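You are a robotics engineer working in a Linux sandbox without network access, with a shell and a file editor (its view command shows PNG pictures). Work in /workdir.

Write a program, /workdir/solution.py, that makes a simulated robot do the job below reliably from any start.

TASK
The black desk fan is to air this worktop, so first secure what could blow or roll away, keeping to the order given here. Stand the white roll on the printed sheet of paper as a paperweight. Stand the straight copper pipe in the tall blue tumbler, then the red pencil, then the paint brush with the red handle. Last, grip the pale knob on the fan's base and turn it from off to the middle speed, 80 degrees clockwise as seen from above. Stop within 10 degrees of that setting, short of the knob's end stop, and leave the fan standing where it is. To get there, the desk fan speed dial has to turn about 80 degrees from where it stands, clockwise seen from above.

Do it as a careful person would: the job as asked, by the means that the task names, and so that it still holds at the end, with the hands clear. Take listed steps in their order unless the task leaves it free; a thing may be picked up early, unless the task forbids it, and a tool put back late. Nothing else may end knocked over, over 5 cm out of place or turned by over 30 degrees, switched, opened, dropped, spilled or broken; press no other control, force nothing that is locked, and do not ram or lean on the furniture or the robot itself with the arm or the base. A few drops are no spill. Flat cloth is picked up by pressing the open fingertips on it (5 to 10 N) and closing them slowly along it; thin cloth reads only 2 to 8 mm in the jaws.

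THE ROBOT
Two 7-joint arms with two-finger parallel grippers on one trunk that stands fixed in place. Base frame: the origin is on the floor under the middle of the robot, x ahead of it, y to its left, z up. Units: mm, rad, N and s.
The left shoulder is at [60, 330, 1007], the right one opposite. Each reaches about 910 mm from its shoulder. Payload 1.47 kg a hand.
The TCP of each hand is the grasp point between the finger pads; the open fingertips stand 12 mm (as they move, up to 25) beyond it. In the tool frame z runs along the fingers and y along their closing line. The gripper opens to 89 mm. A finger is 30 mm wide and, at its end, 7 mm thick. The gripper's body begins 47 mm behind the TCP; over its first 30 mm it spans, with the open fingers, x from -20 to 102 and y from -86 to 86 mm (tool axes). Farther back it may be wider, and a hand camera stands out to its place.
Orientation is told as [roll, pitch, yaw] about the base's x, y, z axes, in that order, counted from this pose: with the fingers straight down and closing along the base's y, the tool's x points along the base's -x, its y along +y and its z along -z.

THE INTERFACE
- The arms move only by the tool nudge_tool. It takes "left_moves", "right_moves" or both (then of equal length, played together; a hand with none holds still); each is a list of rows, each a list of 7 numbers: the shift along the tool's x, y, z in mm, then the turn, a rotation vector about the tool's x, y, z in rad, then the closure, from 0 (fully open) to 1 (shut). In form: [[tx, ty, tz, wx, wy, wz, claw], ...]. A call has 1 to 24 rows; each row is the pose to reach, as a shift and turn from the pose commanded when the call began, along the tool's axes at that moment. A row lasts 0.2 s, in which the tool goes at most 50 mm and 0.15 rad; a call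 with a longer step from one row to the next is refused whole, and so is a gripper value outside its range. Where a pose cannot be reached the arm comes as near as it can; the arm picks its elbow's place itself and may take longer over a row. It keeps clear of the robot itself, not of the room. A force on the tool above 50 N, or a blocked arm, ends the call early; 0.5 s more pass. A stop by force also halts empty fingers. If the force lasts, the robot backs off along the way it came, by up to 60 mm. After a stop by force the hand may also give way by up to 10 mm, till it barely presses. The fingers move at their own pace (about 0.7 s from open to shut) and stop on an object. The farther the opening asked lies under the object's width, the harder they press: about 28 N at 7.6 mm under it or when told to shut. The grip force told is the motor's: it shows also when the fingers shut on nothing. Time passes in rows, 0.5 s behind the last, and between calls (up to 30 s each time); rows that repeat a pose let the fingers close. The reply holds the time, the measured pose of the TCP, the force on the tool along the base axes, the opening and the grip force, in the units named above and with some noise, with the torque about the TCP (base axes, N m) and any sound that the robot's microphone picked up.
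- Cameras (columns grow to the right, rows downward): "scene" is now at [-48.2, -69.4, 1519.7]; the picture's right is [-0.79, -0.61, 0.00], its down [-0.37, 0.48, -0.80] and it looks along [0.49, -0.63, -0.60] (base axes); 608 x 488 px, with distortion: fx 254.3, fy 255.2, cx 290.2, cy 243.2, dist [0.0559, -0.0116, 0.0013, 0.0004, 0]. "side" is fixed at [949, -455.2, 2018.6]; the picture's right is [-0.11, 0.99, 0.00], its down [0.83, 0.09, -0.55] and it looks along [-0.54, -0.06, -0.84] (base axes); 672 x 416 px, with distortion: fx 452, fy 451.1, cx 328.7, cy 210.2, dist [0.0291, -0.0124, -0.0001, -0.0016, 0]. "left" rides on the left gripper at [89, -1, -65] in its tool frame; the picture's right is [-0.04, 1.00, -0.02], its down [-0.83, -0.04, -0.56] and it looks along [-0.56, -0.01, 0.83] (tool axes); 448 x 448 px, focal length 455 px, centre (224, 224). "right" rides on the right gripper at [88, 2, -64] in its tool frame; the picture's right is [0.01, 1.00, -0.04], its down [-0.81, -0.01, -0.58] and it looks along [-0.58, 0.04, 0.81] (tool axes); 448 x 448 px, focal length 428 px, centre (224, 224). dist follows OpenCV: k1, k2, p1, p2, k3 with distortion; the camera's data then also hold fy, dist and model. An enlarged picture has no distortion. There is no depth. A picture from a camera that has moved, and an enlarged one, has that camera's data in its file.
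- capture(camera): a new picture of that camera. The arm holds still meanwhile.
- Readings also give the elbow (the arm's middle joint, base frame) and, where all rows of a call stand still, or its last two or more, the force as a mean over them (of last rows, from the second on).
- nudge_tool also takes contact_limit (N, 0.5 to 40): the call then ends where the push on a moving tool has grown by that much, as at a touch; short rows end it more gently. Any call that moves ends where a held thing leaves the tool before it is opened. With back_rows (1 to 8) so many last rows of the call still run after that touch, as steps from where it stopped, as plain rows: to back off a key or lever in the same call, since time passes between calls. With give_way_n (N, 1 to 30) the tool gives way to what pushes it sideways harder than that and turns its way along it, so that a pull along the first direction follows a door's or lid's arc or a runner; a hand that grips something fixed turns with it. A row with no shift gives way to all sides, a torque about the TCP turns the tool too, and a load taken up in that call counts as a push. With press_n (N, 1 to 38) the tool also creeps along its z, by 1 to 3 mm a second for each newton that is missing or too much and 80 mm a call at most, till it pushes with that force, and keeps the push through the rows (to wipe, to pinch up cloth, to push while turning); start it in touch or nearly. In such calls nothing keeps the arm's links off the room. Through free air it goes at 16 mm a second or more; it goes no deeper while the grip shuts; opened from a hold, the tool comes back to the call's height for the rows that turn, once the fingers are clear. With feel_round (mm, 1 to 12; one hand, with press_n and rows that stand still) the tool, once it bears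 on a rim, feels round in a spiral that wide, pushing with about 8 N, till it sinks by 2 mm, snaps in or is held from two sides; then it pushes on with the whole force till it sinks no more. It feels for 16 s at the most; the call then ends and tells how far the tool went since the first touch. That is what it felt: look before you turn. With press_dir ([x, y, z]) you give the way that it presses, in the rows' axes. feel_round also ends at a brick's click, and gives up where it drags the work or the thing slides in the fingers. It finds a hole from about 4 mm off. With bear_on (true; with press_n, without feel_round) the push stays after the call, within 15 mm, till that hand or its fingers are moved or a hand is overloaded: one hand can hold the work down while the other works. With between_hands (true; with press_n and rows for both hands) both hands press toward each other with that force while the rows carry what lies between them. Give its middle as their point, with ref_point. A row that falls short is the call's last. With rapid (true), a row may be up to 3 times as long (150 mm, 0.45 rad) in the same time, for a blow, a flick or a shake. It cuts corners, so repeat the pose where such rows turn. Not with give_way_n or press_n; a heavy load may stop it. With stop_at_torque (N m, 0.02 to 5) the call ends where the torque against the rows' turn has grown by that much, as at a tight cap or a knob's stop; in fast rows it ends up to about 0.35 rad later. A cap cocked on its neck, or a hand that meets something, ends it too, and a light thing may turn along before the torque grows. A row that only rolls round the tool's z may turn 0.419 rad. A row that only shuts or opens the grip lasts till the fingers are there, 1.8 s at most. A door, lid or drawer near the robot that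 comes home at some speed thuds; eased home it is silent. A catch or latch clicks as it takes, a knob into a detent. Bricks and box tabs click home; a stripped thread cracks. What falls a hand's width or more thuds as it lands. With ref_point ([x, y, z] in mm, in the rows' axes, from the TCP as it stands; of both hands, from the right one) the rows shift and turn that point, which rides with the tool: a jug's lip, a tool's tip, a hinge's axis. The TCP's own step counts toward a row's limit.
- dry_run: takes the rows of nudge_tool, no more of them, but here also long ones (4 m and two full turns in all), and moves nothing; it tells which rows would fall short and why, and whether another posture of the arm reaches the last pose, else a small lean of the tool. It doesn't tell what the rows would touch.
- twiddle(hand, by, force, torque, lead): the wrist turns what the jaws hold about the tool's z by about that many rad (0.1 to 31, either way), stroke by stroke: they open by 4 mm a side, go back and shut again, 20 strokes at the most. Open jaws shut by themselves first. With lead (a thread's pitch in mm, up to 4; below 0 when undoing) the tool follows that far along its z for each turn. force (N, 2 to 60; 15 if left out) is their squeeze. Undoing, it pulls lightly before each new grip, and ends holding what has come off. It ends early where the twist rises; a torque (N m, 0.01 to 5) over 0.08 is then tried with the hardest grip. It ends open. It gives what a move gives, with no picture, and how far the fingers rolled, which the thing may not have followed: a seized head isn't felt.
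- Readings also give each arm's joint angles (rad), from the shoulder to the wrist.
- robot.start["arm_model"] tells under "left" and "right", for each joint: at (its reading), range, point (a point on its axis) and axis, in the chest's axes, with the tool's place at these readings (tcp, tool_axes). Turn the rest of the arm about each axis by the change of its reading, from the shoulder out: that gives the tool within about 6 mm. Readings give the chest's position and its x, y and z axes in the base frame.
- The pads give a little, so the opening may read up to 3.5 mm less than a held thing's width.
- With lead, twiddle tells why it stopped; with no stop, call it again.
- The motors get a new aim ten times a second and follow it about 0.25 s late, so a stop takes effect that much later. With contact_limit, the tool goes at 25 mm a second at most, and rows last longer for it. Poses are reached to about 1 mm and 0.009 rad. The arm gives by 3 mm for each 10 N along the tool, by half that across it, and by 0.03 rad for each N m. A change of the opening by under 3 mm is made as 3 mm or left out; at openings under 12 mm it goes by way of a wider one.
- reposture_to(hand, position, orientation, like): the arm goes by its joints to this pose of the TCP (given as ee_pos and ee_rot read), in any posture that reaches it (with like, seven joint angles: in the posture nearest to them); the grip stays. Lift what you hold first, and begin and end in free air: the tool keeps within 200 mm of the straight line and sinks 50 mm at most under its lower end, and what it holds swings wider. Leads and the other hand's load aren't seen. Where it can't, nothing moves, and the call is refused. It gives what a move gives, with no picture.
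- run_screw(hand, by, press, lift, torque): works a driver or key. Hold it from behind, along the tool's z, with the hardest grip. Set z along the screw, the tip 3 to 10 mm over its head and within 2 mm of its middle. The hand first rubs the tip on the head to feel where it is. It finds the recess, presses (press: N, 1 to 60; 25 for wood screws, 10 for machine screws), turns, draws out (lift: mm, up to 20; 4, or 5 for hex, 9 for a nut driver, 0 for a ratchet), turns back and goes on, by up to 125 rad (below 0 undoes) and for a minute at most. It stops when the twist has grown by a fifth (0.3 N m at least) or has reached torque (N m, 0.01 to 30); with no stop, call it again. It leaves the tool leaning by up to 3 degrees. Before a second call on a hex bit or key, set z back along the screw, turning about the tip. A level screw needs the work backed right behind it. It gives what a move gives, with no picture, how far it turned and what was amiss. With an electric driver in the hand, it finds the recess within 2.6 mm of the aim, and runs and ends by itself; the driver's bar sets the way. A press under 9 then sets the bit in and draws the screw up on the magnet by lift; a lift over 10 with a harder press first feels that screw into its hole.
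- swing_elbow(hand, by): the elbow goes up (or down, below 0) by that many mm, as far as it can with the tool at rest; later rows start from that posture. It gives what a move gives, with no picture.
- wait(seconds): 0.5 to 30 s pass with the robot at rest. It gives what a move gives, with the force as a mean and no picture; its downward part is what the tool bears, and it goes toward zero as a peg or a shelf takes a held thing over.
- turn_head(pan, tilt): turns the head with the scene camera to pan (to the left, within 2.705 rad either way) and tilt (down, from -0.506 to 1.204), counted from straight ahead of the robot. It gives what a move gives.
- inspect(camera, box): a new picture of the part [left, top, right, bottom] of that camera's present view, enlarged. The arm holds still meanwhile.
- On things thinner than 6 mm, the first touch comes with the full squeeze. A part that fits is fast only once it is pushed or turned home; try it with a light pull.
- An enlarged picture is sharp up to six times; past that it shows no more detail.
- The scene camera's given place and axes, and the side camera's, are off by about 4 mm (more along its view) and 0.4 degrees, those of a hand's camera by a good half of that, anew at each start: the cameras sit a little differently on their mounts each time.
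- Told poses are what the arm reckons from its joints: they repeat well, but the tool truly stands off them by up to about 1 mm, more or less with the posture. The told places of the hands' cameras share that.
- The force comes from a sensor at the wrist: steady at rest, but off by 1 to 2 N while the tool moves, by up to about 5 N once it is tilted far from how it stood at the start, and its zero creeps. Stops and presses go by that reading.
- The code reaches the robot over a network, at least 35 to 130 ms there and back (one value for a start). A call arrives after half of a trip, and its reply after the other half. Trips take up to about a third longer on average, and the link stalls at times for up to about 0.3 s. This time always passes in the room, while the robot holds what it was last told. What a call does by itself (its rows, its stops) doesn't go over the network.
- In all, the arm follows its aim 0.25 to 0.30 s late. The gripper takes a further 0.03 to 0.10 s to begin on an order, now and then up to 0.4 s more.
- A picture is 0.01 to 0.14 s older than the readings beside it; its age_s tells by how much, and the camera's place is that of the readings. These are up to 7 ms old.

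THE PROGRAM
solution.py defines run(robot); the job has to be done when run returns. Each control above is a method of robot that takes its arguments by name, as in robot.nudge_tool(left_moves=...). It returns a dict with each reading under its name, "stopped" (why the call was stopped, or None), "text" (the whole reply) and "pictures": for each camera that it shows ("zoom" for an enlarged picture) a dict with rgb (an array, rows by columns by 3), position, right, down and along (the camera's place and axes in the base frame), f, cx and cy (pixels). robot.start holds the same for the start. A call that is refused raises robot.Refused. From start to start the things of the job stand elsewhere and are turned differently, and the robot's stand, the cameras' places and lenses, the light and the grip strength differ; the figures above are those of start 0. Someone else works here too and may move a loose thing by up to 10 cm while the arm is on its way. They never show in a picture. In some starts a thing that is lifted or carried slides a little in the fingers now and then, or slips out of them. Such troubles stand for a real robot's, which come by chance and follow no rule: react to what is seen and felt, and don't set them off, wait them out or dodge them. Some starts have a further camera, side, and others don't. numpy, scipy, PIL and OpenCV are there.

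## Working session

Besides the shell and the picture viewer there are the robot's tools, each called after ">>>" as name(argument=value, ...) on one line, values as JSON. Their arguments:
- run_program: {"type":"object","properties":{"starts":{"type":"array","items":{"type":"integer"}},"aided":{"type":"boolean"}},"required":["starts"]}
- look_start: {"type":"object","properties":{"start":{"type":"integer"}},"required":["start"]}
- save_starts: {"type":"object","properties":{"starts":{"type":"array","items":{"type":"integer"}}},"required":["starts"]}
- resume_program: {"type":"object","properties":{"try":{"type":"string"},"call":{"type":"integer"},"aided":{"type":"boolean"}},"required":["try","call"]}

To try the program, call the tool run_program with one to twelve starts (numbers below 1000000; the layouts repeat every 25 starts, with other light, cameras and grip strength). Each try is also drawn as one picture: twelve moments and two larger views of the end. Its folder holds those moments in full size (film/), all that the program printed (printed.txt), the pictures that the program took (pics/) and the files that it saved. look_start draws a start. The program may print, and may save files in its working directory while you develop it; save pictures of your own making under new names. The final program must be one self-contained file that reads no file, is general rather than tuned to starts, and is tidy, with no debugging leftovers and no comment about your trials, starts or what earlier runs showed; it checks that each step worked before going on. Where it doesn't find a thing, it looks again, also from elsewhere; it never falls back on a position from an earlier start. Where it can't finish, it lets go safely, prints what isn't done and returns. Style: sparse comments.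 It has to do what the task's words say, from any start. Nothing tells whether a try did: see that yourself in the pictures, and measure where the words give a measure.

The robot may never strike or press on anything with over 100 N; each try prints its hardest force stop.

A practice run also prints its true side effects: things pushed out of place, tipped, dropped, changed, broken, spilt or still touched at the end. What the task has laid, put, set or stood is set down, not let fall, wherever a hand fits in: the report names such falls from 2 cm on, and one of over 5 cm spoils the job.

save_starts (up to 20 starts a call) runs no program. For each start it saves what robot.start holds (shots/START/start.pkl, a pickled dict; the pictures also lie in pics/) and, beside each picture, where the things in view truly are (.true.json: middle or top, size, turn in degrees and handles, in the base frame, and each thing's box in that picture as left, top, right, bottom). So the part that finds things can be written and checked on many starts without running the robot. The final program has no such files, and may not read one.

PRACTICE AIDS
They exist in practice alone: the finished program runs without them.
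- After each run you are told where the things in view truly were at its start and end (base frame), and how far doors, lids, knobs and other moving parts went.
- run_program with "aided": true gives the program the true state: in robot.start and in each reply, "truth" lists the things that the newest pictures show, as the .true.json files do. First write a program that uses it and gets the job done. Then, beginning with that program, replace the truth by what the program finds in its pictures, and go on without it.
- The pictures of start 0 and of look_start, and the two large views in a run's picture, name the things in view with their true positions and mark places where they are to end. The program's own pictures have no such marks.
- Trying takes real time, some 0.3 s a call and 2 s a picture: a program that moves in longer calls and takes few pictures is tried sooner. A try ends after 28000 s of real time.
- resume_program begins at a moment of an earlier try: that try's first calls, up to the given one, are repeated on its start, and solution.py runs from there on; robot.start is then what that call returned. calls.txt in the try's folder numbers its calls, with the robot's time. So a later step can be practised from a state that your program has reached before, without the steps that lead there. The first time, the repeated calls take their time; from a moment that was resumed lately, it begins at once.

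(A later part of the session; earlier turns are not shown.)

```bash
cd /workdir && cat src/f_vision.py src/g_plan.py
```

```text
# ---------------------------------------------------------------- finding things in pictures

COLOUR = {"roll": "white", "sheet": "white", "tumbler": "blue", "pipe": "copper", "pencil": "red", "brush": "red"}
COLOURED_SHARE = {"pipe": 1.0, "pencil": 0.84, "brush": 0.57}
ROLL_HOLE = 0.44
MOUTH = np.array([[x, y, 1] for x, y in product(np.linspace(-0.36, 0.36, 19), repeat=2) if np.hypot(x, y) < 0.37])
FLOOR = MOUTH * [0.88, 0.88, 0.03]


@dataclass
class Sighting:
    thing: Thing
    misfit: float


def colour_mask(picture, colour):
    """Colours are judged against the worktop's grey."""
    shades = cv2.GaussianBlur(picture.rgb.astype(np.float32), (0, 0), 0.8) / picture.grey
    r, g, b = np.moveaxis(shades, -1, 0)
    most, least = shades.max(-1), shades.min(-1)
    saturation, hue = (most - least) / (most + 0.05), (g - b) / (r - least + 1e-3)
    warm = (r == most) & (r > 0.4)
    masks = {"white": (least > 1.5) & (saturation < 0.2),
             "blue": b - np.maximum(r, g) > 0.08 * (b + 0.05),
             "copper": warm & (saturation > 0.3) & (hue > 0.2) & (hue < 0.65),
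             "red": warm & (saturation > 0.33) & (hue > -0.35) & (hue <= 0.2)}
    return (masks[colour] & (picture.hidden == 0)).astype(np.uint8)


def disc(radius):
    return cv2.getStructuringElement(cv2.MORPH_ELLIPSE, (2 * max(1, round(radius)) + 1,) * 2)


def blobs(picture, mask, least=25):
    """For each larger patch of the mask: its pixels, and whether it is wholly in view."""
    blind = cv2.dilate(picture.hidden, disc(2), borderType=cv2.BORDER_CONSTANT, borderValue=1)
    outlines = cv2.findContours(mask, cv2.RETR_EXTERNAL, cv2.CHAIN_APPROX_SIMPLE)[0]
    for outline in sorted(outlines, key=cv2.contourArea)[-8:]:
        patch = cv2.drawContours(np.zeros_like(mask), [outline], 0, 1, -1)
        if patch.sum() >= least:
            yield np.argwhere(patch)[:, ::-1], not (patch & blind).any()


def fit_rod(picture, name, pixels, level):
    size = np.array(USUAL_SIZE[name], float)
    points = picture.on_level(pixels, level + 0.6 * size[2])
    centre = points.mean(0)
    axis = np.linalg.eigh(np.cov(points.T))[1][:, 2]
    along, across = (points - centre) @ axis, (points - centre) @ np.cross(UP, axis)
    low, high = np.percentile(along, [0.5, 99.5])
    centre += axis * (low + high) / 2
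    size[:2], misfit = ((high - low) / COLOURED_SHARE[name], across.std() * 12 ** 0.5 - 2), 0.0
    if name == "brush":
        parts = np.array_split(across[np.argsort(along)], 8)
        widths = np.array([np.ptp(part) for part in parts]) + 3 * picture.depth(centre) / picture.f
        axis, size[1] = axis * (1 if widths[0] > widths[-1] else -1), max(widths[[0, -1]])
        centre -= axis * (size[0] - high + low) / 2
        misfit = max(0, widths[1:-1].min() / size[1] - 0.55) / 0.25
    return Thing(name, None, size).at([*centre[:2], level], bearing(axis)), misfit


def fit_sheet(picture, name, pixels, level, behind=0):
    points = picture.on_level(cv2.convexHull(pixels.astype(np.int32))[:, 0], level)
    centre, sides, angle = cv2.minAreaRect(points[:, :2].astype(np.float32))
    sheet = Thing(name, None, np.array([max(sides), min(sides), 0.5]))
    sheet = sheet.at([*centre, level], rad(angle if sides[0] > sides[1] else angle + 90))
    return sheet, abs(1 - len(pixels) / max((picture.cover(sheet.corners()) > behind).sum(), 1)) / 0.15


def fit_cylinder(picture, name, pixels, level, lying=None):
    """Match the reach of the outline in all directions. For a cylinder on its side, lying is a guess at its bearing."""
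    directions = heading(np.linspace(0, 2 * np.pi, 36, endpoint=False))[:, :2].T
    reach = (pixels @ directions).max(0)
    width, _, height = USUAL_SIZE[name]
    guess = picture.on_level(pixels.mean(0)[None], level + height / 2)[0]
    scale = picture.depth(guess) / picture.f

    def model(p):
        pose = pose_of([p[0], p[1], level])
        if lying is not None:
            axes = turn(UP * p[4]) @ turn([0, np.pi / 2, 0])
            pose = pose @ pose_of(p[2] / 2 * UP, axes) @ pose_of(-p[3] / 2 * UP)
        return Thing(name, pose, p[[2, 2, 3]])

    def misses(p):
        return np.r_[((picture.project(model(p).corners()) @ directions).max(0) - reach) * scale,
                     (p[2] - width) / 10, (p[3] - p[2] * height / width) / 3]

    fit = least_squares(misses, [*guess[:2], width, height] + [lying] * (lying is not None), loss="soft_l1", max_nfev=20)
    filled = len(pixels) / max(picture.cover(model(fit.x).corners()).sum(), 1)
    return model(fit.x), max(np.abs(fit.fun).mean() / 2.5, (1 - filled) / 0.25)


def fit_roll(picture, name, pixels, level):
    """Its outline can be much the same standing or lying; the hole tells which."""
    white, fits = colour_mask(picture, "white"), []
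    for lying in (None, 0.0, 1.0, 2.0):
        roll, misfit = fit_cylinder(picture, name, pixels, level, lying)
        facing = unit(picture.eye - roll.middle) @ roll.pose[:3, 2]
        hole = picture.cover(apply(roll.pose, 8 * heading(np.arange(7.0)) + UP * roll.size[2] * (facing > 0)))
        fits.append((roll, misfit + (abs(facing) > 0.45 and (hole & white).sum() > 0.5 * hole.sum())))
        if fits[0][1] < 0.4:
            break
    return min(fits, key=lambda fit: fit[1])


def fit_hole(picture, name, pixels, level):
    """A standing roll from its hole alone, for when its outline merges with the sheet's."""
    usual, drop = np.array(USUAL_SIZE[name]), picture.eye[2] - level
    short, long = 4 * np.sqrt(np.abs(np.linalg.eigvalsh(np.cov(picture.on_level(pixels, level)[:, :2].T)))) + 0.01
    height = 1 / (1 / drop + ROLL_HOLE * usual[0] / usual[2] / long)
    centre = picture.on_level(pixels, level + height).mean(0)
    roll = Thing(name, pose_of(centre - height * UP), usual * height / usual[2])
    top = Thing(name, pose_of(centre), roll.size * [1, 1, 0])
    return roll, max(0.8, (1 - short / long) / 0.3, (1 - shown_share(picture, top)) / 0.05)


def filled_mask(picture, name):
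    """Print, holes and the tumbler's dim inside are filled in."""
    mask = cv2.morphologyEx(colour_mask(picture, COLOUR[name]), cv2.MORPH_CLOSE, disc(1))
    for outline in cv2.findContours(mask, cv2.RETR_EXTERNAL, cv2.CHAIN_APPROX_SIMPLE)[0]:
        cv2.drawContours(mask, [cv2.convexHull(outline) if name == "tumbler" else outline], 0, 1, -1)
    return mask


def shown_share(picture, thing, granted=1):
    """The share of the thing's place in the picture that has its colour, with so many more pixels granted."""
    length, width, height = thing.size
    if thing.name in RODS:
        coloured = length * COLOURED_SHARE[thing.name]
        middle = pose_of([(length - coloured) / 2 * (thing.name == "brush"), 0, 0])
        thing = Thing(thing.name, thing.pose @ middle, np.array([coloured, min(width, 12), height]))
    place = picture.cover(thing.corners()) > picture.hidden
    near = cv2.dilate(filled_mask(picture, thing.name), disc(5 * picture.f / norm(picture.eye - thing.middle)))
    return (near[place].sum() + granted) / (place.sum() + granted)


def sightings(picture, name, world):
    """What may be the named thing, the likeliest first. A misfit under 1 is a sure sighting."""
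    mask, usual = colour_mask(picture, COLOUR[name]), np.array(USUAL_SIZE[name])
    per_mm = picture.f / max(picture.eye[2] - world.level, 200)
    if name in RODS:
        clues = [(cv2.morphologyEx(mask, cv2.MORPH_CLOSE, disc(3 * per_mm)), fit_rod)]
    else:
        filled = filled_mask(picture, name)
        fit = {"sheet": fit_sheet, "tumbler": fit_cylinder, "roll": fit_roll}[name]
        if name == "sheet" and "roll" in world.things and picture.shows(world.things["roll"].middle):
            behind = cv2.dilate(picture.cover(world.things["roll"].corners()), disc(5 * per_mm))
            filled, fit = filled & (1 - behind), partial(fit_sheet, behind=behind)
        clues = [(cv2.morphologyEx(filled, cv2.MORPH_OPEN, disc(7 * per_mm)), fit)]
        if name == "roll":
            clues.append((cv2.morphologyEx(filled & (1 - mask), cv2.MORPH_OPEN, disc(4 * per_mm)), fit_hole))
    found = []
    for mask, fit in clues:
        for pixels, whole in blobs(picture, mask):
            if picture.rays(pixels)[:, 2].max() > -0.15:
                continue
            thing, misfit = fit(picture, name, pixels, world.level)
            if world.inland(thing.foot) > -120 and world.reach(thing.foot) < 1020:
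                misfit = max(misfit, (np.abs(thing.size - usual) / (0.12 * usual + 5)).max())
                found.append(Sighting(thing, misfit + (0 if whole else 1)))
    return sorted(found, key=lambda sighting: sighting.misfit)


def inside_colours(picture, tumbler, grid, blur):
    columns, rows = picture.project(tumbler.foot + grid * tumbler.size).T
    shades = np.log(cv2.GaussianBlur(picture.rgb.astype(np.float32), (0, 0), blur) / picture.grey + 0.1)
    return np.array([ndimage.map_coordinates(shades[..., k], [rows, columns], order=1) for k in range(3)]).T


def mouth_view(picture, tumbler):
    colours = inside_colours(picture, tumbler, MOUTH, 3)
    return colours - colours.mean()


def floor_clutter(picture, tumbler):
    """How surely something covers each point of the tumbler's floor, which looks dark grey where it is bare."""
    colours = inside_colours(picture, tumbler, FLOOR, 1.5)
    oddness = norm(colours - colours.mean(1, keepdims=True)) + np.maximum(0, colours.mean(1) + 0.8)
    return np.clip((oddness - np.percentile(oddness, 15)) / 0.1 - 0.3, 0, 1)


def shows_more(before, after):
    """Whether the later view of the mouth has colours that were not at or near their place before."""
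    changes = np.where(norm(MOUTH[:, None] - MOUTH) < 0.085, norm(after[:, None] - before), np.inf).min(1)
    return np.percentile(changes, 95) > 0.25


def knob_outline(picture, knob):
    ring = heading(np.linspace(0, 2 * np.pi, 40))
    parts = np.r_[0.5 * ring, 0.475 * ring + 0.42 * UP], np.array(list(product((-0.46, 0.46), (-0.12, 0.12), (0.42, 0.81))))
    drum, ridge = [picture.cover(apply(knob.pose, part * knob.size[0])) for part in parts]
    return drum | ridge


def edge_flux(picture, blur):
    """Summed over a patch, this gives how much of the patch's outline runs along an edge from dark to pale."""
    shades = np.sqrt(picture.rgb.mean(2, np.float32))
    slopes = np.array([ndimage.gaussian_filter(shades, blur, order) * blur for order in ((1, 0), (0, 1))])
    down, right = slopes / (np.hypot(*slopes) + 0.4)
    return -np.float32(np.gradient(down, axis=0) + np.gradient(right, axis=1))


def fit_knob(picture, fan):
    """Match the outline of the knob and its ridge, anywhere in the picture."""
    per_mm = picture.f / picture.depth(fan.foot)

    def match(flux, scale, twist):
        scaled = replace(fan, size=fan.size * scale).at(fan.foot, fan.yaw + twist)
        knob = knob_of(scaled)
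        outline = knob_outline(picture, knob)
        left, top, width, height = cv2.boundingRect(outline)
        if not width:
            return -np.inf, fan
        scores = cv2.matchTemplate(flux, np.float32(outline[top:top + height, left:left + width]), cv2.TM_CCORR)
        _, score, _, corner = cv2.minMaxLoc(scores)
        foot = picture.on_level([picture.project(knob.foot) + corner - [left, top]], knob.foot[2])[0]
        return score / (1.6 * (width + height)), scaled.at([*foot[:2], fan.foot[2]], scaled.yaw)

    for blur, growth, twists in ((0.9, 0.05, range(-90, 90, 12)), (0.5, 0.02, range(-90, 90, 6)), (0.3, 0.008, range(-7, 8))):
        flux = edge_flux(picture, max(blur * per_mm, 0.8))
        score, fan = max((match(flux, 1 + growth * k, twist) for k in range(-2, 3) for twist in rad(twists)),
                         key=lambda result: result[0])
    return Sighting(knob_of(fan), max((1 - score) / 0.45, abs(fan.size[2] / 400 - 1) / 0.2))


def fit_fan(points, level):
    """The fan is the tallest thing on the worktop."""
    heights = points[:, 2] - level
    high = points[(heights > 320) & (heights < 480)]
    if len(high) < 100:
        return None
    some = high[::len(high) // 300 + 1]
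    crown = some[np.argmax((norm(some[:, None] - some) < 90).sum(1))]
    height = np.percentile(high[norm(high - crown) < 130, 2], 97) - level
    near = np.unique(np.round(points[(norm((points - crown)[:, :2]) < 190) & (heights > 215)] / 10), axis=0) * 10

    def model(p):
        return Thing("fan", None, np.full(3, p[3])).at([p[0], p[1], level] + 0.07 * p[3] * heading(p[2]), p[2])

    fits = [least_squares(lambda p: model(p).distance(near) + 6, [*crown[:2], yaw, height], loss="cauchy", f_scale=8,
                          x_scale=[10, 10, 0.1, 10], max_nfev=25) for yaw in np.arange(8) * np.pi / 4]
    return model(min(fits, key=lambda fit: fit.cost).x)


def chart(world, triples):
    """Fill the world from the survey's pictures."""
    clouds = [cloud_of(triple) for triple in triples]
    points = np.concatenate([points for points, _ in clouds])
    near = norm(points[:, :2]) < 1450
    counts, edges = np.histogram(points[near, 2], np.arange(600, 1200, 5))
    world.level = edges[np.argmax(ndimage.gaussian_filter1d(counts, 2))] + 2.5
    plain = []
    for cloud, colours in clouds:
        flat = np.abs(cloud[:, 2] - world.level) < 20
        shades = colours / np.median(colours[flat] if flat.any() else [[1, 1, 1]], 0)
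        plain.append(((shades > 0.55) & (shades < 1.5)).all(1))
    kept = near & (points[:, 2] > world.level - 30)
    world.worktop = Worktop(world.level, points[kept], np.concatenate(plain)[kept])
    pictures = [picture for triple in triples for picture in triple[::2]]
    pictures = [picture for picture in pictures if picture.balance(world)]
    for name in USUAL_SIZE:
        found = sorted((s for picture in pictures for s in sightings(picture, name, world)), key=lambda s: s.misfit)
        world.leads[name] = found
        if found and found[0].misfit < 2:
            world.things[name] = found[0].thing
    fan = fit_fan(points[kept & (world.inland(points) > 0)], world.level)
    if fan:
        world.things.update(fan=fan, knob=knob_of(fan))
    world.worktop.discount(world.things.values())
# ---------------------------------------------------------------- choosing grips and places

PAD = np.array([[x, 0, -z] for x in np.linspace(-15, 15, 31) for z in range(37)], float)
HOVER = 40.0
RELAY_COST = 3.0
FALL_COST = 0.05
# How far off the tumbler's axis a rod's lower end is put, as a share of its width, and its outward lean in degrees.
SEATING = {"pipe": (0.06, 8.5), "pencil": (0.17, 4.5), "brush": (0.19, -4.5)}


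@dataclass
class Grip:
    """The tool's pose and the gripped point in the thing's frame. Jaws set on with a skew swing it into line."""
    pose: np.ndarray
    point: np.ndarray
    width: float
    cost: float
    opening: float = FULL_GAP
    skew: float = 0.0

    def swung(self, pose, share=1.0):
        return turned_about(pose, apply(pose, self.point), UP * self.skew * share)

    def on(self, pose):
        return self.swung(pose) @ self.pose


@dataclass
class Pick:
    arm: Arm
    thing: Thing
    grip: Grip
    posture: np.ndarray
    cost: float
    relay: np.ndarray = None


@dataclass
class Seat:
    """Where a rod is let go: the tool's pose and the rod's lower end, in the tumbler's frame."""
    tumbler: Thing
    pose: np.ndarray
    end: np.ndarray


def opening_for(thing, skew=0.0, play=26.0):
    return min(FULL_GAP, (thing.size[1] + 22 * abs(np.sin(skew))) / np.cos(skew) + play)


def release_gap(rod):
    return rod.size[1] + (20 if rod.name == "brush" else 6)


def lowest_corner(axes, gap):
    """The height of the pads' lowest corner, counted from the TCP."""
    return ((PAD + tip_length(gap) * UP) @ axes[2]).min()


def low_grip(axes, width, height):
    """The pose in which the pads just reach the ground and bear on a low thing at the origin."""
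    pad, lowest = (PAD + tip_length(width) * UP) @ axes.T, lowest_corner(axes, width)
    x, y, _ = pad[pad[:, 2] < lowest + height].mean(0)
    return pose_of([-x, -y, -lowest], axes)


def square_grips(thing):
    length, width, height = thing.size
    if thing.name == "roll":
        point = (height - 24) * UP
        azimuths, tilts = (range(0, 360, 15), range(0, 81, 20)) if thing.upright else (range(-30, 31, 10), range(30, 91, 15))
        for azimuth, tilt, camera_up in product(azimuths, tilts, (False, True)):
            axes = tool_axes(rad(azimuth), rad(tilt), camera_up)
            yield Grip(pose_of(point - 5 * axes[:, 2], axes), point, width, (tilt / 80 if thing.upright else azimuth / 25) ** 2)
        return
    if thing.name == "brush":
        places = [(-0.3, width, 0), (-0.19, width, 0), (-0.42, width, 2), (0.12, 0.4 * width, 0), (0.36, 0.6 * width, 1)]
    else:
        places = [(share, width, 0) for share in (-0.38, -0.2, 0, 0.2, 0.38)]
    for (share, width, cost), tilt, camera_up in product(places, range(-60, 61, 15), (False, True)):
        point = np.array([share * length, 0, 0])
        pose = low_grip(tool_axes(0.0, rad(tilt), camera_up), width, height)
        yield Grip(shifted(pose, point), point, width, cost + (tilt / 60) ** 4)


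def grips_for(world, thing, skew, play):
    """Those grips at that skew that do not swing the thing against another."""
    for grip, angle in product(square_grips(thing), {skew, -skew}):
        tilt = np.arccos(np.clip(-grip.on(thing.pose)[2, 2], -1, 1))
        grip = replace(grip, opening=opening_for(thing, skew, play), skew=angle, cost=grip.cost + 30 * (skew * tilt) ** 2)
        swing = [replace(thing, pose=grip.swung(thing.pose, share)).balls() for share in np.linspace(0, 1, 6 if skew else 1)]
        room = [(world.distance(balls[:, :3], [thing.name]) - balls[:, 3]).min() for balls in swing]
        if min(room) >= min(room[0], 3):
            yield grip


def pick_way(goal):
    """From the grip straight up, then back to where the hand's camera sees the place."""
    return [goal] + [shifted(goal, HOVER * UP - back * goal[:3, 2]) for back in (0, 25, 50, 75)]


def placing_way(goal):
    """Covers the empty hand's way out, and ends over the place."""
    way = pick_way(goal)
    return way[::-1] + way[1:2]


def pick_costs(arm, thing, poses, grips):
    ways = [pick_way(grip.on(pose)) for pose in poses for grip in grips]
    costs, postures = arm.track(ways, grips[0].opening, [thing.name], tries=8)
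    costs = costs.reshape(len(poses), -1) + [grip.cost for grip in grips]
    return costs, postures.reshape(len(poses), -1, 7)


def sheet_places(world, roll):
    """Poses for the roll on the sheet, and their costs."""
    offsets = np.array([[0, 0, 0], [-25, 0, 0], [25, 0, 0], [-50, 0, 0], [50, 0, 0], [0, -20, 0], [0, 20, 0]])
    feet = apply(world.things["sheet"].pose, offsets)
    costs = norm(offsets) / 12 + np.maximum(0, roll.size[0] / 2 + 8 - world.distance(feet, ["roll"]))
    return [pose_of(foot, turn(UP * yaw)) for foot in feet for yaw in rad(range(0, 360, 30))], np.repeat(costs, 12)


def spare_places(body, thing):
    """Poses on bare worktop where the thing could be put down for a new grip."""
    world, places = body.world, []
    for room in (28, 15, 5):
        spots = world.spots(room + 10, [thing.name])
        spots = spots[world.reach(spots) < 800]
        if len(spots) and len(places) < 30:
            laid = [thing.at(spot, body.rng.uniform(0, 2 * np.pi)) for spot in body.rng.choice(spots, 400)]
            places += [other.pose for other in laid if world.spare(other.footprint(), [thing.name]).min() > room]
    return places[:90]


def seat_for(arm, rod, grip, side):
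    """The deepest seat toward that side at which the hand stays clear of the tumbler. The brush goes handle first."""
    tumbler, (off_axis, lean) = arm.world.things["tumbler"], SEATING[rod.name]
    side = side * [1, 0.6 if rod.name == "brush" else 1, 0]
    offset, flip = off_axis * tumbler.size[1] * side, turn(UP * np.pi * (rod.name != "brush" and grip.point[0] > 0))
    upright = pose_of(offset, turn(rad(lean) * np.cross(UP, side)) @ turn([0, np.pi / 2, 0]))
    tool = upright @ pose_of(-rod.size * [1, 0, 1] / 2, flip) @ grip.pose
    balls, heights = hand_balls(release_gap(rod), arm.camera), np.arange(tumbler.size[2] + 80, 9, -2.0)
    centres = tumbler.foot + apply(tool, balls[:, :3]) + heights[:, None, None] * UP
    clear = (tumbler.distance(centres) - balls[:, 3]).min(1) > 3
    lift = heights[max(np.cumprod(clear).sum() - 1, 0)] * UP
    return Seat(tumbler, shifted(tool, lift), offset + lift)


def seats_for(arm, rod, grip):
    return [seat_for(arm, rod, grip, side) for side in np.r_[heading(rad(range(0, 360, 45))), np.zeros((1, 3))]]


def highest_release(rod, tumbler):
    """With its lower end no higher than this, the rod's middle lies well under the rim."""
    return tumbler.size[2] - rod.size[0] / 2 - 15


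def seat_cost(seat, rod, tumbler):
    return FALL_COST * seat.end[2] if seat.end[2] < highest_release(rod, tumbler) else np.inf


def seat_way(seat, yaw):
    """From the seat up, over to the tumbler's axis, and out of its mouth."""
    rim = seat.tumbler.size[2]
    ends = [*np.linspace(seat.end, [*seat.end[:2], rim - 38], 3), (rim - 15) * UP, (rim + 30) * UP]
    return [pose_of(seat.tumbler.foot, turn(UP * yaw)) @ shifted(seat.pose, end - seat.end) for end in ends]


def goal_cost(arm, thing, grip):
    if thing.name == "roll":
        places, costs = sheet_places(arm.world, thing)
        return (arm.track([pick_way(place @ grip.pose) for place in places], FULL_GAP, ["roll"], tries=8)[0] + costs).min()
    tumbler = arm.world.things["tumbler"]
    seat = seat_for(arm, thing, grip, heading(np.pi))
    camera_up = seat.pose[2, 0] > 0
    cost = seat_cost(seat, thing, tumbler) + 0.7 * camera_up
    if np.isinf(cost):
        return cost
    ways = [seat_way(seat, yaw) for yaw in rad(range(0, 360, 20))]
    return cost + arm.track(ways, release_gap(thing), [thing.name, "tumbler"], tries=8)[0].min()


def goal_costs(arm, thing, grips):
    """Grips that differ only by a turn about the upright share their cost."""
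    keys = [tuple(np.round([*grip.pose[2], grip.pose[:3, 3] @ grip.pose[:3, 2], grip.pose[:3, 3] @ grip.pose[:3, 0]], 2))
            for grip in grips]
    costs = {key: goal_cost(arm, thing, grip) for key, grip in dict(zip(keys, grips)).items()}
    return np.array([costs[key] for key in keys])


def best_pick(body, thing, grips):
    """The grip that gets the thing to its goal, or else to a place from where another one does."""
    picking = {arm: [part[0] for part in pick_costs(arm, thing, [thing.pose], grips)] for arm in body.arms}
    ending = {arm: goal_costs(arm, thing, grips) for arm in body.arms}
    picks = [Pick(arm, thing, grip, posture, cost) for arm in body.arms
             for grip, posture, cost in zip(grips, picking[arm][1], picking[arm][0] + ending[arm])]
    best = min(picks, key=lambda pick: pick.cost)
    own = np.array([grip.cost for grip in grips])
    square = [replace(grip, skew=0.0, opening=opening_for(thing)) for grip in grips]
    places = spare_places(body, thing)
    if not places or best.cost < min((costs + own).min() for costs in ending.values()) + RELAY_COST:
        return best
    onward = np.full(len(places), np.inf)
    for arm in body.arms:
        chosen = np.argsort(ending[arm] + own)[:5]
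        costs = pick_costs(arm, thing, places, [square[k] for k in chosen])[0]
        onward = np.minimum(onward, (costs + ending[arm][chosen]).min(1))
    for arm in body.arms:
        chosen = np.argsort(picking[arm][0])[:4]
        costs = pick_costs(arm, thing, places, [square[k] for k in chosen])[0] + picking[arm][0][chosen]
        costs = costs / 2 + onward[:, None] + RELAY_COST
        place, k = np.unravel_index(np.argmin(costs), costs.shape)
        if costs[place, k] < best.cost:
            best = Pick(arm, thing, grips[chosen[k]], picking[arm][1][chosen[k]], costs[place, k], places[place])
    return best


def plan_pick(body, thing):
    """In a tight spot, the jaws open less or are set on with a skew."""
    end_for_end = [] if thing.upright else [replace(thing, pose=turned_about(thing.pose, thing.middle, UP * np.pi))]
    for skew, play in ((0, 26), (0, 13), (18, 14), (35, 16), (50, 18)):
        options = [(same, list(grips_for(body.world, same, rad(skew), play))) for same in [thing] + end_for_end]
        picks = [best_pick(body, same, grips) for same, grips in options if grips]
        if any(np.isfinite(pick.cost) for pick in picks):
            return min(picks, key=lambda pick: pick.cost)
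    raise Trouble(f"no arm can take the {thing.name} to its place")


def off_knob(pose):
    return shifted(pose, 10 * UP - 50 * pose[:3, 2])


def knob_ways(knob, angle):
    """Ways back from the end of a clockwise stroke to its start, each with a step away at both ends."""
    width, _, height = knob.size
    ways = []
    for tilt, camera_up, azimuth in product(range(45, 86, 10), (False, True), range(0, 360, 10)):
        grip = shifted(low_grip(tool_axes(rad(azimuth), rad(tilt), camera_up), width, height / 2), knob.foot + 3 * UP)
        arc = [turned_about(grip, knob.foot, -UP * part) for part in np.linspace(angle, 0, 7)]
        ways.append([off_knob(arc[0]), *arc, off_knob(grip)])
    return ways
```

```bash
cd /workdir && cat src/h_look.py src/i_job.py
```

```text
# ---------------------------------------------------------------- looking for things

# The camera's distance, and its elevations in degrees from the best to the worst.
VIEWS = {"roll": (340, (58, 72, 45)), "sheet": (430, (70, 55, 45)), "tumbler": (330, (88, 78, 62, 48)),
         "knob": (240, (40, 32, 48)), "wide": (520, (75, 60, 45, 35)), **{rod: (340, (75, 60, 45)) for rod in RODS}}
MOST_LOOKS = 30


def survey_triple(body, azimuth):
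    """Three pictures from high over the worktop, a little apart."""
    target = TRUNK_BALLS[0, :3] * [1, 1, 0] + 880 * heading(azimuth) + 1060 * UP
    arm = min(body.arms, key=lambda arm: norm(target - arm.chain.shoulder))
    away = (target - arm.chain.shoulder) * [1, 1, 0]
    out, across = unit(away), np.cross(UP, unit(away))
    stands = product(np.clip(norm(away) - 430, 210, 320) + np.array([0, -40, 40, 80]), (640, 610))
    ways = [[arm.aim(camera_pose(arm.chain.shoulder + reach * out + height * UP + shift, target))
             for shift in (-35 * across, 55 * out + 10 * UP, 35 * across)] for reach, height in stands] * 3
    way = ways[body.approach({arm: ways}, FULL_GAP, extras=0.3 * (np.arange(len(ways)) % 8))[1]]
    pictures = [arm.picture()]
    for pose in way[1::-1]:
        arm.move(pose)
        pictures.append(arm.picture())
    return pictures


def survey(body):
    """Chart the worktop that the head faces, sweeping wider till the fan shows."""
    pan, triples = body.readings["head pan, tilt"][0], []
    for sweep in ((30, 10, -10, -30), (-50, 0, 50), (75, -75)):
        for offset in sweep:
            with suppress(NoWay):
                triples.append(survey_triple(body, pan + rad(offset)))
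        if triples:
            chart(body.world, triples)
        if "fan" in body.world.things:
            return
    raise Trouble("the worktop with the fan is nowhere to be seen")


def feel_level(body):
    """Touch a bare spot with the fingertips for the worktop's exact height."""
    world, gap = body.world, 40.0
    spots = world.spots(35)
    if not len(spots):
        raise Trouble("no bare spot on the worktop")
    spots = body.rng.choice(spots, 150)
    grips = [low_grip(tool_axes(azimuth, rad(20), True), gap, 1) for azimuth in body.rng.uniform(0, 2 * np.pi, 150)]
    ways = [placing_way(shifted(grip, spot)) for grip, spot in zip(grips, spots)]
    arm, k = body.approach(dict.fromkeys(body.arms, ways), gap, extras=-np.minimum(world.spare(spots), 70) / 20)
    with arm.leaving_by(ways[k][-1]):
        error = arm.lower(ways[k][-2], 25)
    if abs(error) > 23:
        raise Trouble("the worktop was not felt where it was seen")
    world.level += error
    for thing in world.things.values():
        thing.pose = shifted(thing.pose, error * UP)


def face(arms, target, view, skip, dislike):
    """Point a hand's camera at the target along a clear line of sight; dislike gives a cost for each camera pose."""
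    body, (distance, elevations) = arms[0].body, VIEWS[view]
    cameras, extras = [], []
    for (rank, up), around in product(enumerate(rad(elevations)), rad(range(0, 360, 20))):
        sight = np.cos(up) * heading(around) + np.sin(up) * UP
        clear = body.world.distance(target + np.linspace(40, distance, 25)[:, None] * sight, skip).min()
        for roll in (0, np.pi):
            cameras.append(camera_pose(target + distance * sight, target, roll))
            extras.append(0.7 * rank + 4 * np.clip(1 - clear / 60, 0, 2) ** 2 + dislike(cameras[-1]))
    return body.approach({arm: [[arm.aim(camera)] for camera in cameras] for arm in arms}, FULL_GAP, extras=extras)[0]


def spot(arm, name, close=True):
    """Take a picture; returns it and what may be the named thing in it."""
    if name == "knob":
        picture, fan = arm.picture(zoom=2 if close else 1), arm.world.things["fan"]
        x, y, _ = picture.on_level([picture.lens[:2, 2]], knob_of(fan).middle[2])[0]
        found = [fit_knob(picture, fan.at([x, y, fan.foot[2]], fan.yaw))]
        return picture, [sighting for sighting in found if norm(sighting.thing.foot - fan.foot) < 160]
    picture = arm.picture()
    note_moves(arm.world, picture)
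    return picture, sightings(picture, name, arm.world)


def sure(found):
    return bool(found) and found[0].misfit < 1


def calibrate(arm, picture, thing):
    """Seen with the camera turned about, a thing seems to shift by twice the mount's error. Returns it corrected."""
    with suppress(NoWay):
        face([arm], thing.middle, thing.name, [thing.name], lambda camera: 6 * camera[:3, 0] @ picture.axes[:, 0])
        again, found = spot(arm, thing.name)
        if sure(found) and norm(found[0].thing.middle - thing.middle) < 25:
            first, second = [p.axes[:, :2] - np.outer(p.axes[:, 2], p.axes[2, :2]) / p.axes[2, 2] for p in (picture, again)]
            shift = found[0].thing.middle - thing.middle
            arm.mount_error = np.linalg.lstsq(np.r_[first - second, 0.4 * np.eye(2)], np.r_[shift, 0, 0], rcond=None)[0]
            return replace(thing, pose=shifted(thing.pose, first @ arm.mount_error))
    return thing


def sweep_targets(world, origin):
    """Points spread over the part of the worktop that the arms reach, the nearest to origin first."""
    points = world.worktop.points[::3, ::3].reshape(-1, 3)
    points, targets = points[(world.reach(points) < 900) & (world.inland(points) > 30)], []
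    for point in sorted(points, key=lambda point: norm(point - origin)):
        if all(norm(point - target) > 260 for target in targets):
            targets.append(point)
    return targets


def note_moves(world, picture):
    """Keep track of the things that stand in the arms' way."""
    for name in set(ROUND) & set(world.things):
        for sighting in sightings(picture, name, world)[:1]:
            if sighting.misfit < 0.75 and 20 < norm(sighting.thing.middle - world.things[name].middle) < 160:
                world.things[name] = sighting.thing


def find(body, name, pictures=None):
    """Look closely where the thing was last seen, from two sides, then all over, following up what looks like it.

    The pictures are added to the given list, and taken from elsewhere than those already in it.
    """
    world, pictures = body.world, [] if pictures is None else pictures
    last = world.things.get(name, world.things["fan"]).middle
    visited = [last] * (name in world.things)
    agenda = [(place, name) for place in visited * 2]

    def follow_up(found, at):
        for sighting in found[:8]:
            fresh = all(norm(sighting.thing.middle - place) > 30 for place in visited)
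            if sighting.misfit < (4 if fresh else 1):
                visited.append(sighting.thing.middle)
                agenda.insert(at if sighting.misfit < 2.5 else at + 2, (visited[-1], name))
                at += 1

    def repetition(camera):
        return sum(6 * max(0, 1 - norm(camera[:3, 3] - picture.eye) / 180) for picture in pictures)

    follow_up(world.leads.pop(name, []), len(agenda))
    agenda += [(target, "wide") for target in sweep_targets(world, last) * 2]
    for _ in range(MOST_LOOKS):
        if not agenda:
            break
        target, view = agenda.pop(0)
        with suppress(NoWay):
            arm = face(body.arms, target, view, [name, "contents"], repetition)
            picture, found = spot(arm, name, view == name)
            pictures.append(picture)
            if view == name and sure(found):
                thing = found[0].thing if arm.mount_error is not None else calibrate(arm, picture, found[0].thing)
                world.things[name] = thing
                world.worktop.discount([thing])
                return thing
            follow_up(found, 0)
    raise Missing(f"the {name} is nowhere to be seen")
# ---------------------------------------------------------------- handling things

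KNOB_TURN = rad(80)
KNOB_TORQUE = 0.8
TRIES = 10


def check_place(arm, thing, least):
    if shown_share(arm.picture(), thing, granted=600) < least:
        raise Trouble(f"the {thing.name} is no longer where it was seen")


def grasp(pick):
    arm, thing, grip = pick.arm, pick.thing, pick.grip
    goal, hover = pick_way(grip.on(thing.pose))[:2]
    arm.go(pick.posture, grip.opening)
    check_place(arm, thing, 0.7)
    arm.move(hover)
    check_place(arm, thing, 0.6)
    with arm.leaving_by(hover):
        if thing.name in RODS:
            # Open fingers are shorter, so they touch down lower than they close.
            shorter = lowest_corner(goal[:3, :3], arm.gap) - lowest_corner(goal[:3, :3], grip.width)
            over = arm.lower(shifted(goal, -shorter * UP), 5)
            if over > 4:
                raise Trouble(f"a finger met something at the {thing.name}")
            arm.move(shifted(goal, (max(over, -2) + 1) * UP))
        elif arm.feel(goal):
            raise Trouble(f"a finger met the {thing.name}")
        arm.jaws(0)
        if abs(arm.gap - grip.width) > 0.25 * grip.width + 4:
            arm.jaws(grip.opening)
            raise Trouble(f"the jaws did not close on the {thing.name} as they should")
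        arm.load = replace(arm.world.things.pop(thing.name), pose=np.linalg.inv(grip.pose))
    arm.check_load()


def set_down(arm, places, extras=0.0):
    if not places:
        raise Trouble(f"there is no room to put the {arm.load.name} down")
    opening = opening_for(arm.load)
    ways = [placing_way(place @ np.linalg.inv(arm.load.pose)) for place in places]
    *way_out, goal, hover = ways[arm.body.approach({arm: ways}, opening, extras=extras)[1]]
    with arm.leaving_by(hover, way_out[0]):
        arm.lower(goal, 7)
        arm.check_load()
        arm.jaws(opening)
        arm.forget_load()


def take(body, name):
    """Pick the thing up with a grip that gets it to its goal, putting it down in between where need be."""
    for _ in range(3):
        pick = plan_pick(body, find(body, name))
        grasp(pick)
        if pick.relay is None:
            return pick
        set_down(pick.arm, [pick.relay] * 4)
    raise Trouble(f"no grip on the {name} gets it to its place")


def free_hands(body):
    """Put down what a hand still holds."""
    for arm in body.arms:
        if arm.load:
            arm.jaws(0)
            if arm.gap < EMPTY_GAP:
                arm.forget_load()
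            else:
                set_down(arm, spare_places(body, arm.load))


def under_end(rod, seat, yaw, wider):
    """How much each point of the tumbler's floor lies under the rod's end."""
    off_end = (FLOOR * seat.tumbler.size) @ turn(UP * yaw) - seat.end
    return np.exp(-norm(off_end[:, :2] / (np.minimum(rod.size[:0:-1], 30) / 2 + wider)) ** 2)


def insert(pick, clutter):
    """Lower the held rod into the tumbler, beside what stands there, and let it go."""
    arm, rod, tumbler = pick.arm, pick.arm.load, pick.arm.world.things["tumbler"]
    seats = seats_for(arm, rod, pick.grip)

    def cost(seat, yaw):
        under, around = [np.average(clutter, weights=under_end(rod, seat, yaw, wider)) for wider in (4, 20)]
        leaves_room = (rod.name != "brush") * (5 * around + 2 * seat.end[:2].any())
        return FALL_COST * seat.end[2] + 12 * under - leaves_room

    options = list(product(seats, rad(range(0, 360, 20))))
    ways = [seat_way(*option) for option in options]
    _, k = arm.body.approach({arm: ways}, release_gap(rod), ["tumbler"], [cost(*option) for option in options])
    seat, yaw = options[k]
    for attempt in range(5):
        way = seat_way(seat, yaw)
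        arm.feel(*way[-2::-1])
        short = arm.pose[2, 3] - way[0][2, 3]
        with arm.leaving_by(*[pose for pose in way if pose[2, 3] > arm.pose[2, 3]]):
            arm.check_load()
            if seat.end[2] + short > tumbler.size[2] - 25:
                raise Trouble(f"the {rod.name} met the tumbler's rim")
            if short < 15 + 9 * attempt and seat.end[2] + short < highest_release(rod, tumbler):
                check_place(arm, tumbler, 0.33)
                arm.jaws(release_gap(rod))
                arm.load = None
                if rod.size[0] > tumbler.size[2]:
                    size = [tumbler.size[0] + 15, tumbler.size[1] + 15, rod.size[0] + 15]
                    arm.world.things["contents"] = Thing("contents", tumbler.pose, np.array(size))
                return
        clutter = clutter + under_end(rod, seat, yaw, 0)
        seat = min((other for other in seats if other is not seat), key=lambda other: cost(other, yaw))
    raise Trouble(f"the {rod.name} does not go down into the tumbler")


def approach_knob(body, angle, opening):
    """Bring a hand before the knob for the longest part of the turn that it can manage."""
    for part in (angle, angle / 2, angle / 3):
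        ways = knob_ways(body.world.things["knob"], part)
        with suppress(NoWay):
            arm, k = body.approach(dict.fromkeys(body.arms, ways), opening, ["knob"])
            return arm, ways[k][-2], part
    raise Trouble("no arm can turn the knob")


def stroke(body, angle):
    """Grip the knob and turn it clockwise by at most the angle; returns how far the hand turned."""
    knob = body.world.things["knob"]
    opening = knob.size[0] + 20
    arm, grip, part = approach_knob(body, angle, opening)
    try:
        if arm.feel(grip):
            raise Trouble("a finger met the fan")
        arm.jaws(0)
        if abs(arm.gap - knob.size[0]) > 7:
            raise Trouble("the jaws did not close on the knob")
        start = arm.pose
        arc = [turned_about(start, knob.foot, -UP * step) for step in np.linspace(0, part, int(abs(part) / 0.065) + 2)[1:]]
        arm.follow(arc, stop_at_torque=KNOB_TORQUE, contact_limit=15)
        return -turn_vector(arm.pose[:3, :3] @ start[:3, :3].T)[2]
    finally:
        arm.jaws(opening)
        arm.line(off_knob(arm.pose), pace=15)


# ---------------------------------------------------------------- the job

class Job:
    def __init__(self, robot):
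        self.body = Body(robot)
        self.world = self.body.world
        self.before = {}
        self.let_go = set()
        self.knob_off = None

    def get_ready(self):
        if self.world.level is None:
            for arm in self.body.arms:
                arm.rise()
        survey(self.body)
        feel_level(self.body)

    def weigh_sheet_down(self):
        find(self.body, "sheet")
        arm = take(self.body, "roll").arm
        set_down(arm, *sheet_places(self.world, arm.load))
        roll, sheet = find(self.body, "roll"), find(self.body, "sheet")
        off_middle = np.abs(apply(np.linalg.inv(sheet.pose), roll.foot))
        if not roll.upright or (off_middle > (sheet.size - roll.size) / 2)[:2].any():
            raise Trouble("the roll does not stand on the sheet")

    def look_inside(self):
        pictures = []
        tumbler = find(self.body, "tumbler", pictures)
        return max(pictures, key=lambda picture: unit(picture.eye - tumbler.foot)[2]), tumbler

    def stand_in_tumbler(self, name):
        inside = self.look_inside()
        before = self.before.setdefault(name, mouth_view(*inside))
        try:
            pick = take(self.body, name)
        except Missing:
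            if name in self.let_go or shows_more(before, mouth_view(*inside)):
                return
            raise
        insert(pick, floor_clutter(*inside))
        self.let_go.add(name)
        if not shows_more(before, mouth_view(*self.look_inside())):
            raise Trouble(f"the {name} does not show in the tumbler")

    def ridge_bearing(self):
        """Look at the knob from several sides till two views agree."""
        pictures, knobs = [], []
        for _ in range(5):
            knob = find(self.body, "knob", pictures)
            for other in knobs:
                apart = wrapped(other.yaw - knob.yaw, np.pi)
                if abs(apart) < rad(4) and norm(other.foot - knob.foot) < 10:
                    fan = replace(self.world.things["fan"], size=np.full(3, knob.size[0] / KNOB_SHARE))
                    fan = fan.at([*(knob.foot + other.foot)[:2] / 2, self.world.level], fan.yaw)
                    self.world.things.update(fan=fan, knob=knob_of(fan))
                    return knob.yaw + apart / 2
            knobs.append(knob)
        raise Trouble("the knob's setting cannot be read")

    def set_knob(self):
        for _ in range(4):
            ridge = self.ridge_bearing()
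            self.knob_off = ridge if self.knob_off is None else self.knob_off
            left = wrapped(ridge - self.knob_off + KNOB_TURN - rad(20), np.pi) + rad(20)
            if abs(left) < rad(5):
                return
            for _ in range(5):
                if abs(left) > rad(2):
                    left -= stroke(self.body, left)
        raise Trouble("the knob does not stay at the middle speed")

    def persist(self, step):
        for tries_left in reversed(range(TRIES)):
            try:
                free_hands(self.body)
                return step()
            except Trouble as trouble:
                if isinstance(trouble, Missing) or not tries_left:
                    raise

    def withdraw(self):
        with suppress(Trouble):
            free_hands(self.body)
        for arm in self.body.arms:
            with suppress(Trouble):
                arm.park()

    def run(self):
        steps = [("find the worktop", self.get_ready), ("stand the roll on the sheet", self.weigh_sheet_down),
                 *[(f"stand the {name} in the tumbler", partial(self.stand_in_tumbler, name)) for name in RODS],
                 ("turn the knob to the middle speed", self.set_knob)]
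        try:
            while steps:
                self.persist(steps[0][1])
                steps.pop(0)
        except Trouble as trouble:
            print(f"Stopped because {trouble}. Not done: {', '.join(title for title, _ in steps)}.")
        self.withdraw()


def run(robot):
    Job(robot).run()
```

```bash
cd /workdir/dev && for f in build.sh x_log.py tr.sh lg.sh par.sh t8.py show.py reb.py ed.py; do echo "## $f"; cat $f; done
```

```text
## build.sh
#!/bin/bash
cd /workdir; out=${OUT:-solution.py}; : > $out; first=1
for f in src/*.py "$@"; do [ $first = 1 ] || printf '\n\n' >> $out; first=0; cat $f >> $out; done
cp $out dev/sol.py 2>/dev/null; python3 -m py_compile $out
## x_log.py
import pickle, traceback, time
LOG=[]; TRUTH={}; TEXT=[]
np.set_printoptions(precision=1,suppress=True,linewidth=200)
def note(*a): TEXT.append(' '.join(str(x) for x in a))
def stack(): return '>'.join(f.name for f in traceback.extract_stack()[:-2] if f.filename==stack.__code__.co_filename and f.name not in('run','wrapper','picture','call','line','follow','_run','<lambda>','attempt','persist','weigh_sheet_down','stand_in_tumbler','get_ready','set_knob','approach','go','travel'))
_picture=Arm.picture
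def picture(self,zoom=1):
    p=_picture(self,zoom); rd=self.body.readings
    LOG.append((self.side,dict({k:v for k,v in rd.items() if k not in('pictures','arm_model')},tag=CUR[0]+' '+stack().replace('>spot','').split('>')[-1]),dict(rd['pictures'][self.side if zoom==1 else 'zoom'],position=p.eye),p.hidden))
    note('   PIC',len(LOG)-1,self.side,LOG[-1][1]['tag']); return p
Arm.picture=picture
_call=Body.call
def call(self,control,**a):
    try: r=_call(self,control,**a)
    except Trouble as e: note('   REFUSED',stack(),str(e)[:150]); raise
    TRUTH.update({t['name']:t for t in r.get('truth',[])}); N[0]+=1
    CALLS.append((N[0],control,{s:(r.get(s+'_joint angles'),r.get(s+'_finger_gap')) for s in SIDES},[(x.side,x.load.name,x.load.pose,x.load.size) for x in self.arms if x.load],a.get('like')))
    if control not in('capture','inspect'):
        s=a.get('hand') or ('left' if 'left_moves' in a else 'right'); A=np.array
        note(f"  {N[0]} t{r['t']}",control[:5],s[0],stack(),A(r[s+'_ee_pos']),'F',A(r[s+'_force']),'M',np.round(r[s+'_moment'],2).tolist(),'g',r[s+'_finger_gap'],('STOP '+str(r['stopped'])[:90]) if r['stopped'] else '',r.get('heard') or '')
    return r
Body.call=call
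CUR=['']; N=[0]; CALLS=[]
def traced(name,show=lambda a,r:''):
    f=globals()[name]
    def wrapper(*a,**k):
        names=[x for x in a if isinstance(x,str)]; old=CUR[0]
        if names: CUR[0]=names[0]
        t=time.process_time()
        try: r=f(*a,**k)
        except Exception as e: note('!!',name,names,type(e).__name__,e); raise
        finally: CUR[0]=old
        note('==',name,names,show(a,r),f'cpu{time.process_time()-t:.0f}'); return r
    globals()[name]=wrapper
def sh_thing(t): return f'{t.foot} yaw {np.degrees(t.yaw):.0f} {t.size} {"" if t.upright else "LYING"}'
traced('find',lambda a,r:sh_thing(r))
traced('plan_pick',lambda a,p:f"{p.arm.side} tilt {np.degrees(np.arccos(-p.grip.pose[2,2])):.0f} {'u' if p.grip.pose[2,0]>0 else 'd'} along {p.grip.point[0]:.0f} skew {p.grip.skew:.1f} open {p.grip.opening:.0f} cost {p.cost:.1f} {'RELAY' if p.relay is not None else ''}")
traced('feel_level',lambda a,r:a[0].world.level)
traced('survey',lambda a,r:f'{a[0].world.level} '+' | '.join(n+' '+sh_thing(t) for n,t in a[0].world.things.items()))
traced('insert',lambda a,r:r); traced('grasp'); traced('set_down'); traced('stroke',lambda a,r:f'{np.degrees(a[1]):.1f} -> {np.degrees(r):.1f}'); traced('free_hands')
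_spot=spot
def spot(arm,name,close=True):
    p,f=_spot(arm,name,close); TEXT[-1]+=f" {'' if close else 'wide'} el{np.degrees(np.arcsin(-p.axes[2,2])):.0f} "+str([round(float(x.misfit),1) for x in f[:3]]); return p,f
_differ=shows_more
def shows_more(a,b): note('== differ',np.round(np.percentile(np.where(norm(MOUTH[:, None] - MOUTH) < 0.085, norm(b[:, None] - a), np.inf).min(1),95),2)); return _differ(a,b)
_share=shown_share
def shown_share(p,t,**k):
    r=_share(p,t,**k)
    if t.size[2]>0: note('== share',t.name,round(float(r),2))
    return r
traced('calibrate',lambda a,r:f'{a[0].side} {a[0].mount_error}')
_persist=Job.persist
def persist(self,step):
    def wrapper():
        try: return step()
        except Trouble as e: note('TROUBLE',type(e).__name__,e); WORLDS.append((N[0],plain(self.world))); raise
    return _persist(self,wrapper)
Job.persist=persist; WORLDS=[]
def plain(w): return w.level,{n:(t.pose.copy(),t.size.copy()) for n,t in w.things.items()}
def run(robot):
    job=Job(robot)
    try: job.run()
    except Exception: note(traceback.format_exc()); raise
    finally:
        WORLDS.append((N[0],plain(job.world)))
        pickle.dump((dict(robot.start),LOG,WORLDS,CALLS),open('log.pkl','wb')); open('log.txt','w').write('\n'.join(TEXT)+'\n')
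## tr.sh
#!/bin/bash
cd /workdir/runs; for d in $1*; do echo "## $d pics $(grep -c PIC $d/log.txt) wide $(grep -c ' wide ' $d/log.txt) relay $(grep -c RELAY $d/log.txt) differ $(grep '== differ' $d/log.txt | cut -d' ' -f3 | tr '\n' ' ') tshare $(grep '== share tumbler' $d/log.txt | cut -d' ' -f4 | tr '\n' ' ')"; grep -n 'TROUBLE\|Error' $d/log.txt | cut -c1-150; done
## lg.sh
#!/bin/bash
# lg.sh run from to : compact log lines
sed -n "$2,$3p" /workdir/runs/$1/log.txt | sed -E 's/ M \[[^]]*\]//; s/stopped in //; s/\((left|right) hand\)//; s/the force on the tool/force/; s/ +/ /g; s/\[ /[/g; s/look_inside>|take>|find>|ridge_bearing>//g; s/(>swing)+/>sw/' | cut -c1-${4:-135}
## par.sh
#!/bin/bash
# par.sh script args... : split args over two processes
export OMP_NUM_THREADS=1 OPENBLAS_NUM_THREADS=1; s=$1; shift; n=$((($#+1)/2))
python3 $s "${@:1:$n}" > /tmp/a.txt 2>&1 & python3 $s "${@:$((n+1))}" > /tmp/b.txt 2>&1; wait; cat /tmp/a.txt /tmp/b.txt | sed 's/np.float64//g'
## t8.py
from fake import *
def true_world(T):
    z,th=true_things(T); w=World([np.array([60,y,1007.]) for y in(330,-330)]); w.level=z
    k=th.pop('knob'); v=T.get('desk fan vanes')
    sh=th['sheet']; 
    yaw=bearing(-np.array(v['axis'])) if v else bearing(-sh.pose[:3,0]*np.sign(sh.pose[:3,0]@sh.foot))
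    th['fan']=Thing('fan',None,np.full(3,th['tumbler'].size[2]/180*400)).at([*k.foot[:2],z],yaw)
    pts=np.array([t.foot+90*heading(a) for t in th.values() for a in np.arange(6.)])
    hull=cv2.convexHull(pts[:,:2].astype(np.float32))
    g=np.array([[x,y,z] for x in np.arange(pts[:,0].min(),pts[:,0].max(),7) for y in np.arange(pts[:,1].min(),pts[:,1].max(),7) if cv2.pointPolygonTest(hull,(x,y),False)>0])
    w.worktop=Worktop(z,g,np.ones(len(g),bool)); w.things=th; th['knob']=knob_of(th['fan'])
    return w,k
if __name__=='__main__':
  for s in map(int,sys.argv[1:]):
    d,T=shot(s); w,k=true_world(T)
    r=Fake(d); r.q={k:PARKED.copy() for k in SIDES}; body=Body(r); body.world.__dict__.update(w.__dict__); body.readings.update(r.state())
    out=[]; t=time.time()
    for n in ('roll','pipe','pencil','brush'):
        try:
            p=plan_pick(body,w.things[n]); G=p.grip.pose
            tilt=np.degrees(np.arccos(-G[2,2]))*(1 if n=='roll' else -np.sign(G[0,2]*G[0,3]+1e-9) if n!='brush' else np.sign(G[0,2]))
            fall=seat_for(p.arm,w.things[n],p.grip,heading(np.pi)).end[2]-5 if n in RODS else 0
            out.append(f"{n}:{p.arm.side[0]} t{tilt:.0f}{'u' if G[2,0]>0 else 'd'} f{fall:.0f} c{p.cost:.1f}{' RELAY' if p.relay is not None else ''}{' SKEW%.0f a%.0f'%(np.degrees(p.grip.skew),p.grip.point[0]) if p.grip.skew else ''}")
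        except Trouble as e: out.append(n+':FAIL')
        if n=='roll': w.things[n]=w.things[n].at(w.things['sheet'].foot,0.)
        else: del w.things[n]
    print(s,' | '.join(out),round(time.time()-t),flush=True)
## show.py
# show.py OUT cols cell run:tagprefix[:k] ...
from common import *
from PIL import Image, ImageDraw
out,cols,cell=sys.argv[1],int(sys.argv[2]),int(sys.argv[3]); ims=[]
for a in sys.argv[4:]:
    run,tag,*k=a.split(':'); st,P,T=survey_log(f'/workdir/runs/{run}/log.pkl')
    Q=[(i,p) for i,p in enumerate(P) if (str(i) in tag.split(',') if tag[0].isdigit() else p.rd['tag'].startswith(tag))]
    if k: Q=[Q[int(j)] for j in k[0].split(",") if int(j)<len(Q)]
    for i,p in Q:
        im=Image.fromarray(p.rgb).resize((cell,cell),Image.LANCZOS); ImageDraw.Draw(im).text((3,3),f'{run} #{i} {p.rd["tag"]}',fill=(255,255,0)); ims.append(im)
W=Image.new('RGB',(cols*cell,-(-len(ims)//cols)*cell))
for i,im in enumerate(ims): W.paste(im,(i%cols*cell,i//cols*cell))
W.save(out)
## reb.py
# rebuild(run) -> Body on a Fake robot with the run's world
from fake import *
def rebuild(run,k=-1):
    D=pickle.load(open(f'/workdir/runs/{run}/log.pkl','rb')); st,P,T=survey_log(f'/workdir/runs/{run}/log.pkl'); c=f'/tmp/w_{run}.pkl'
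    if os.path.exists(c): w=pickle.load(open(c,'rb'))
    else:
        n=sum('survey' in p.rd['tag'] for p in P)
        w=World([Chain(st,k).shoulder for k in SIDES]); chart(w,[P[k:k+3] for k in range(0,n,3)]); pickle.dump(w,open(c,'wb'))
    r=Fake(st); r.q={k:PARKED.copy() for k in SIDES}; body=Body(r); body.world.__dict__.update(w.__dict__); body.readings.update(r.state())
    body.first=dict(w.things); w=body.world; lv,th=D[2][k][1]
    for t in body.first.values(): t.pose=shifted(t.pose,(lv-w.level)*UP)
    w.level=lv; grey={}
    for p in P: p.grey=grey.get(p.side,np.full(3,85,np.float32)); p.balance(w); grey[p.side]=p.grey; p.tag=p.rd['tag']
    w.things={n:Thing(n,*v) for n,v in th.items()}; body.D=D
    return body,P
## ed.py
def sub(f,a,b,n=1):
    f='/workdir/'+f; s=open(f).read(); assert a in s,(f,a); open(f,'w').write(s.replace(a,b) if n==0 else s.replace(a,b,n))
def cut(f,a,b,new):
    """replace from a up to (not including) b; b=None -> end"""
    f='/workdir/'+f; s=open(f).read(); i=s.index(a); j=len(s) if b is None else s.index(b,i); open(f,'w').write(s[:i]+new+s[j:])
```

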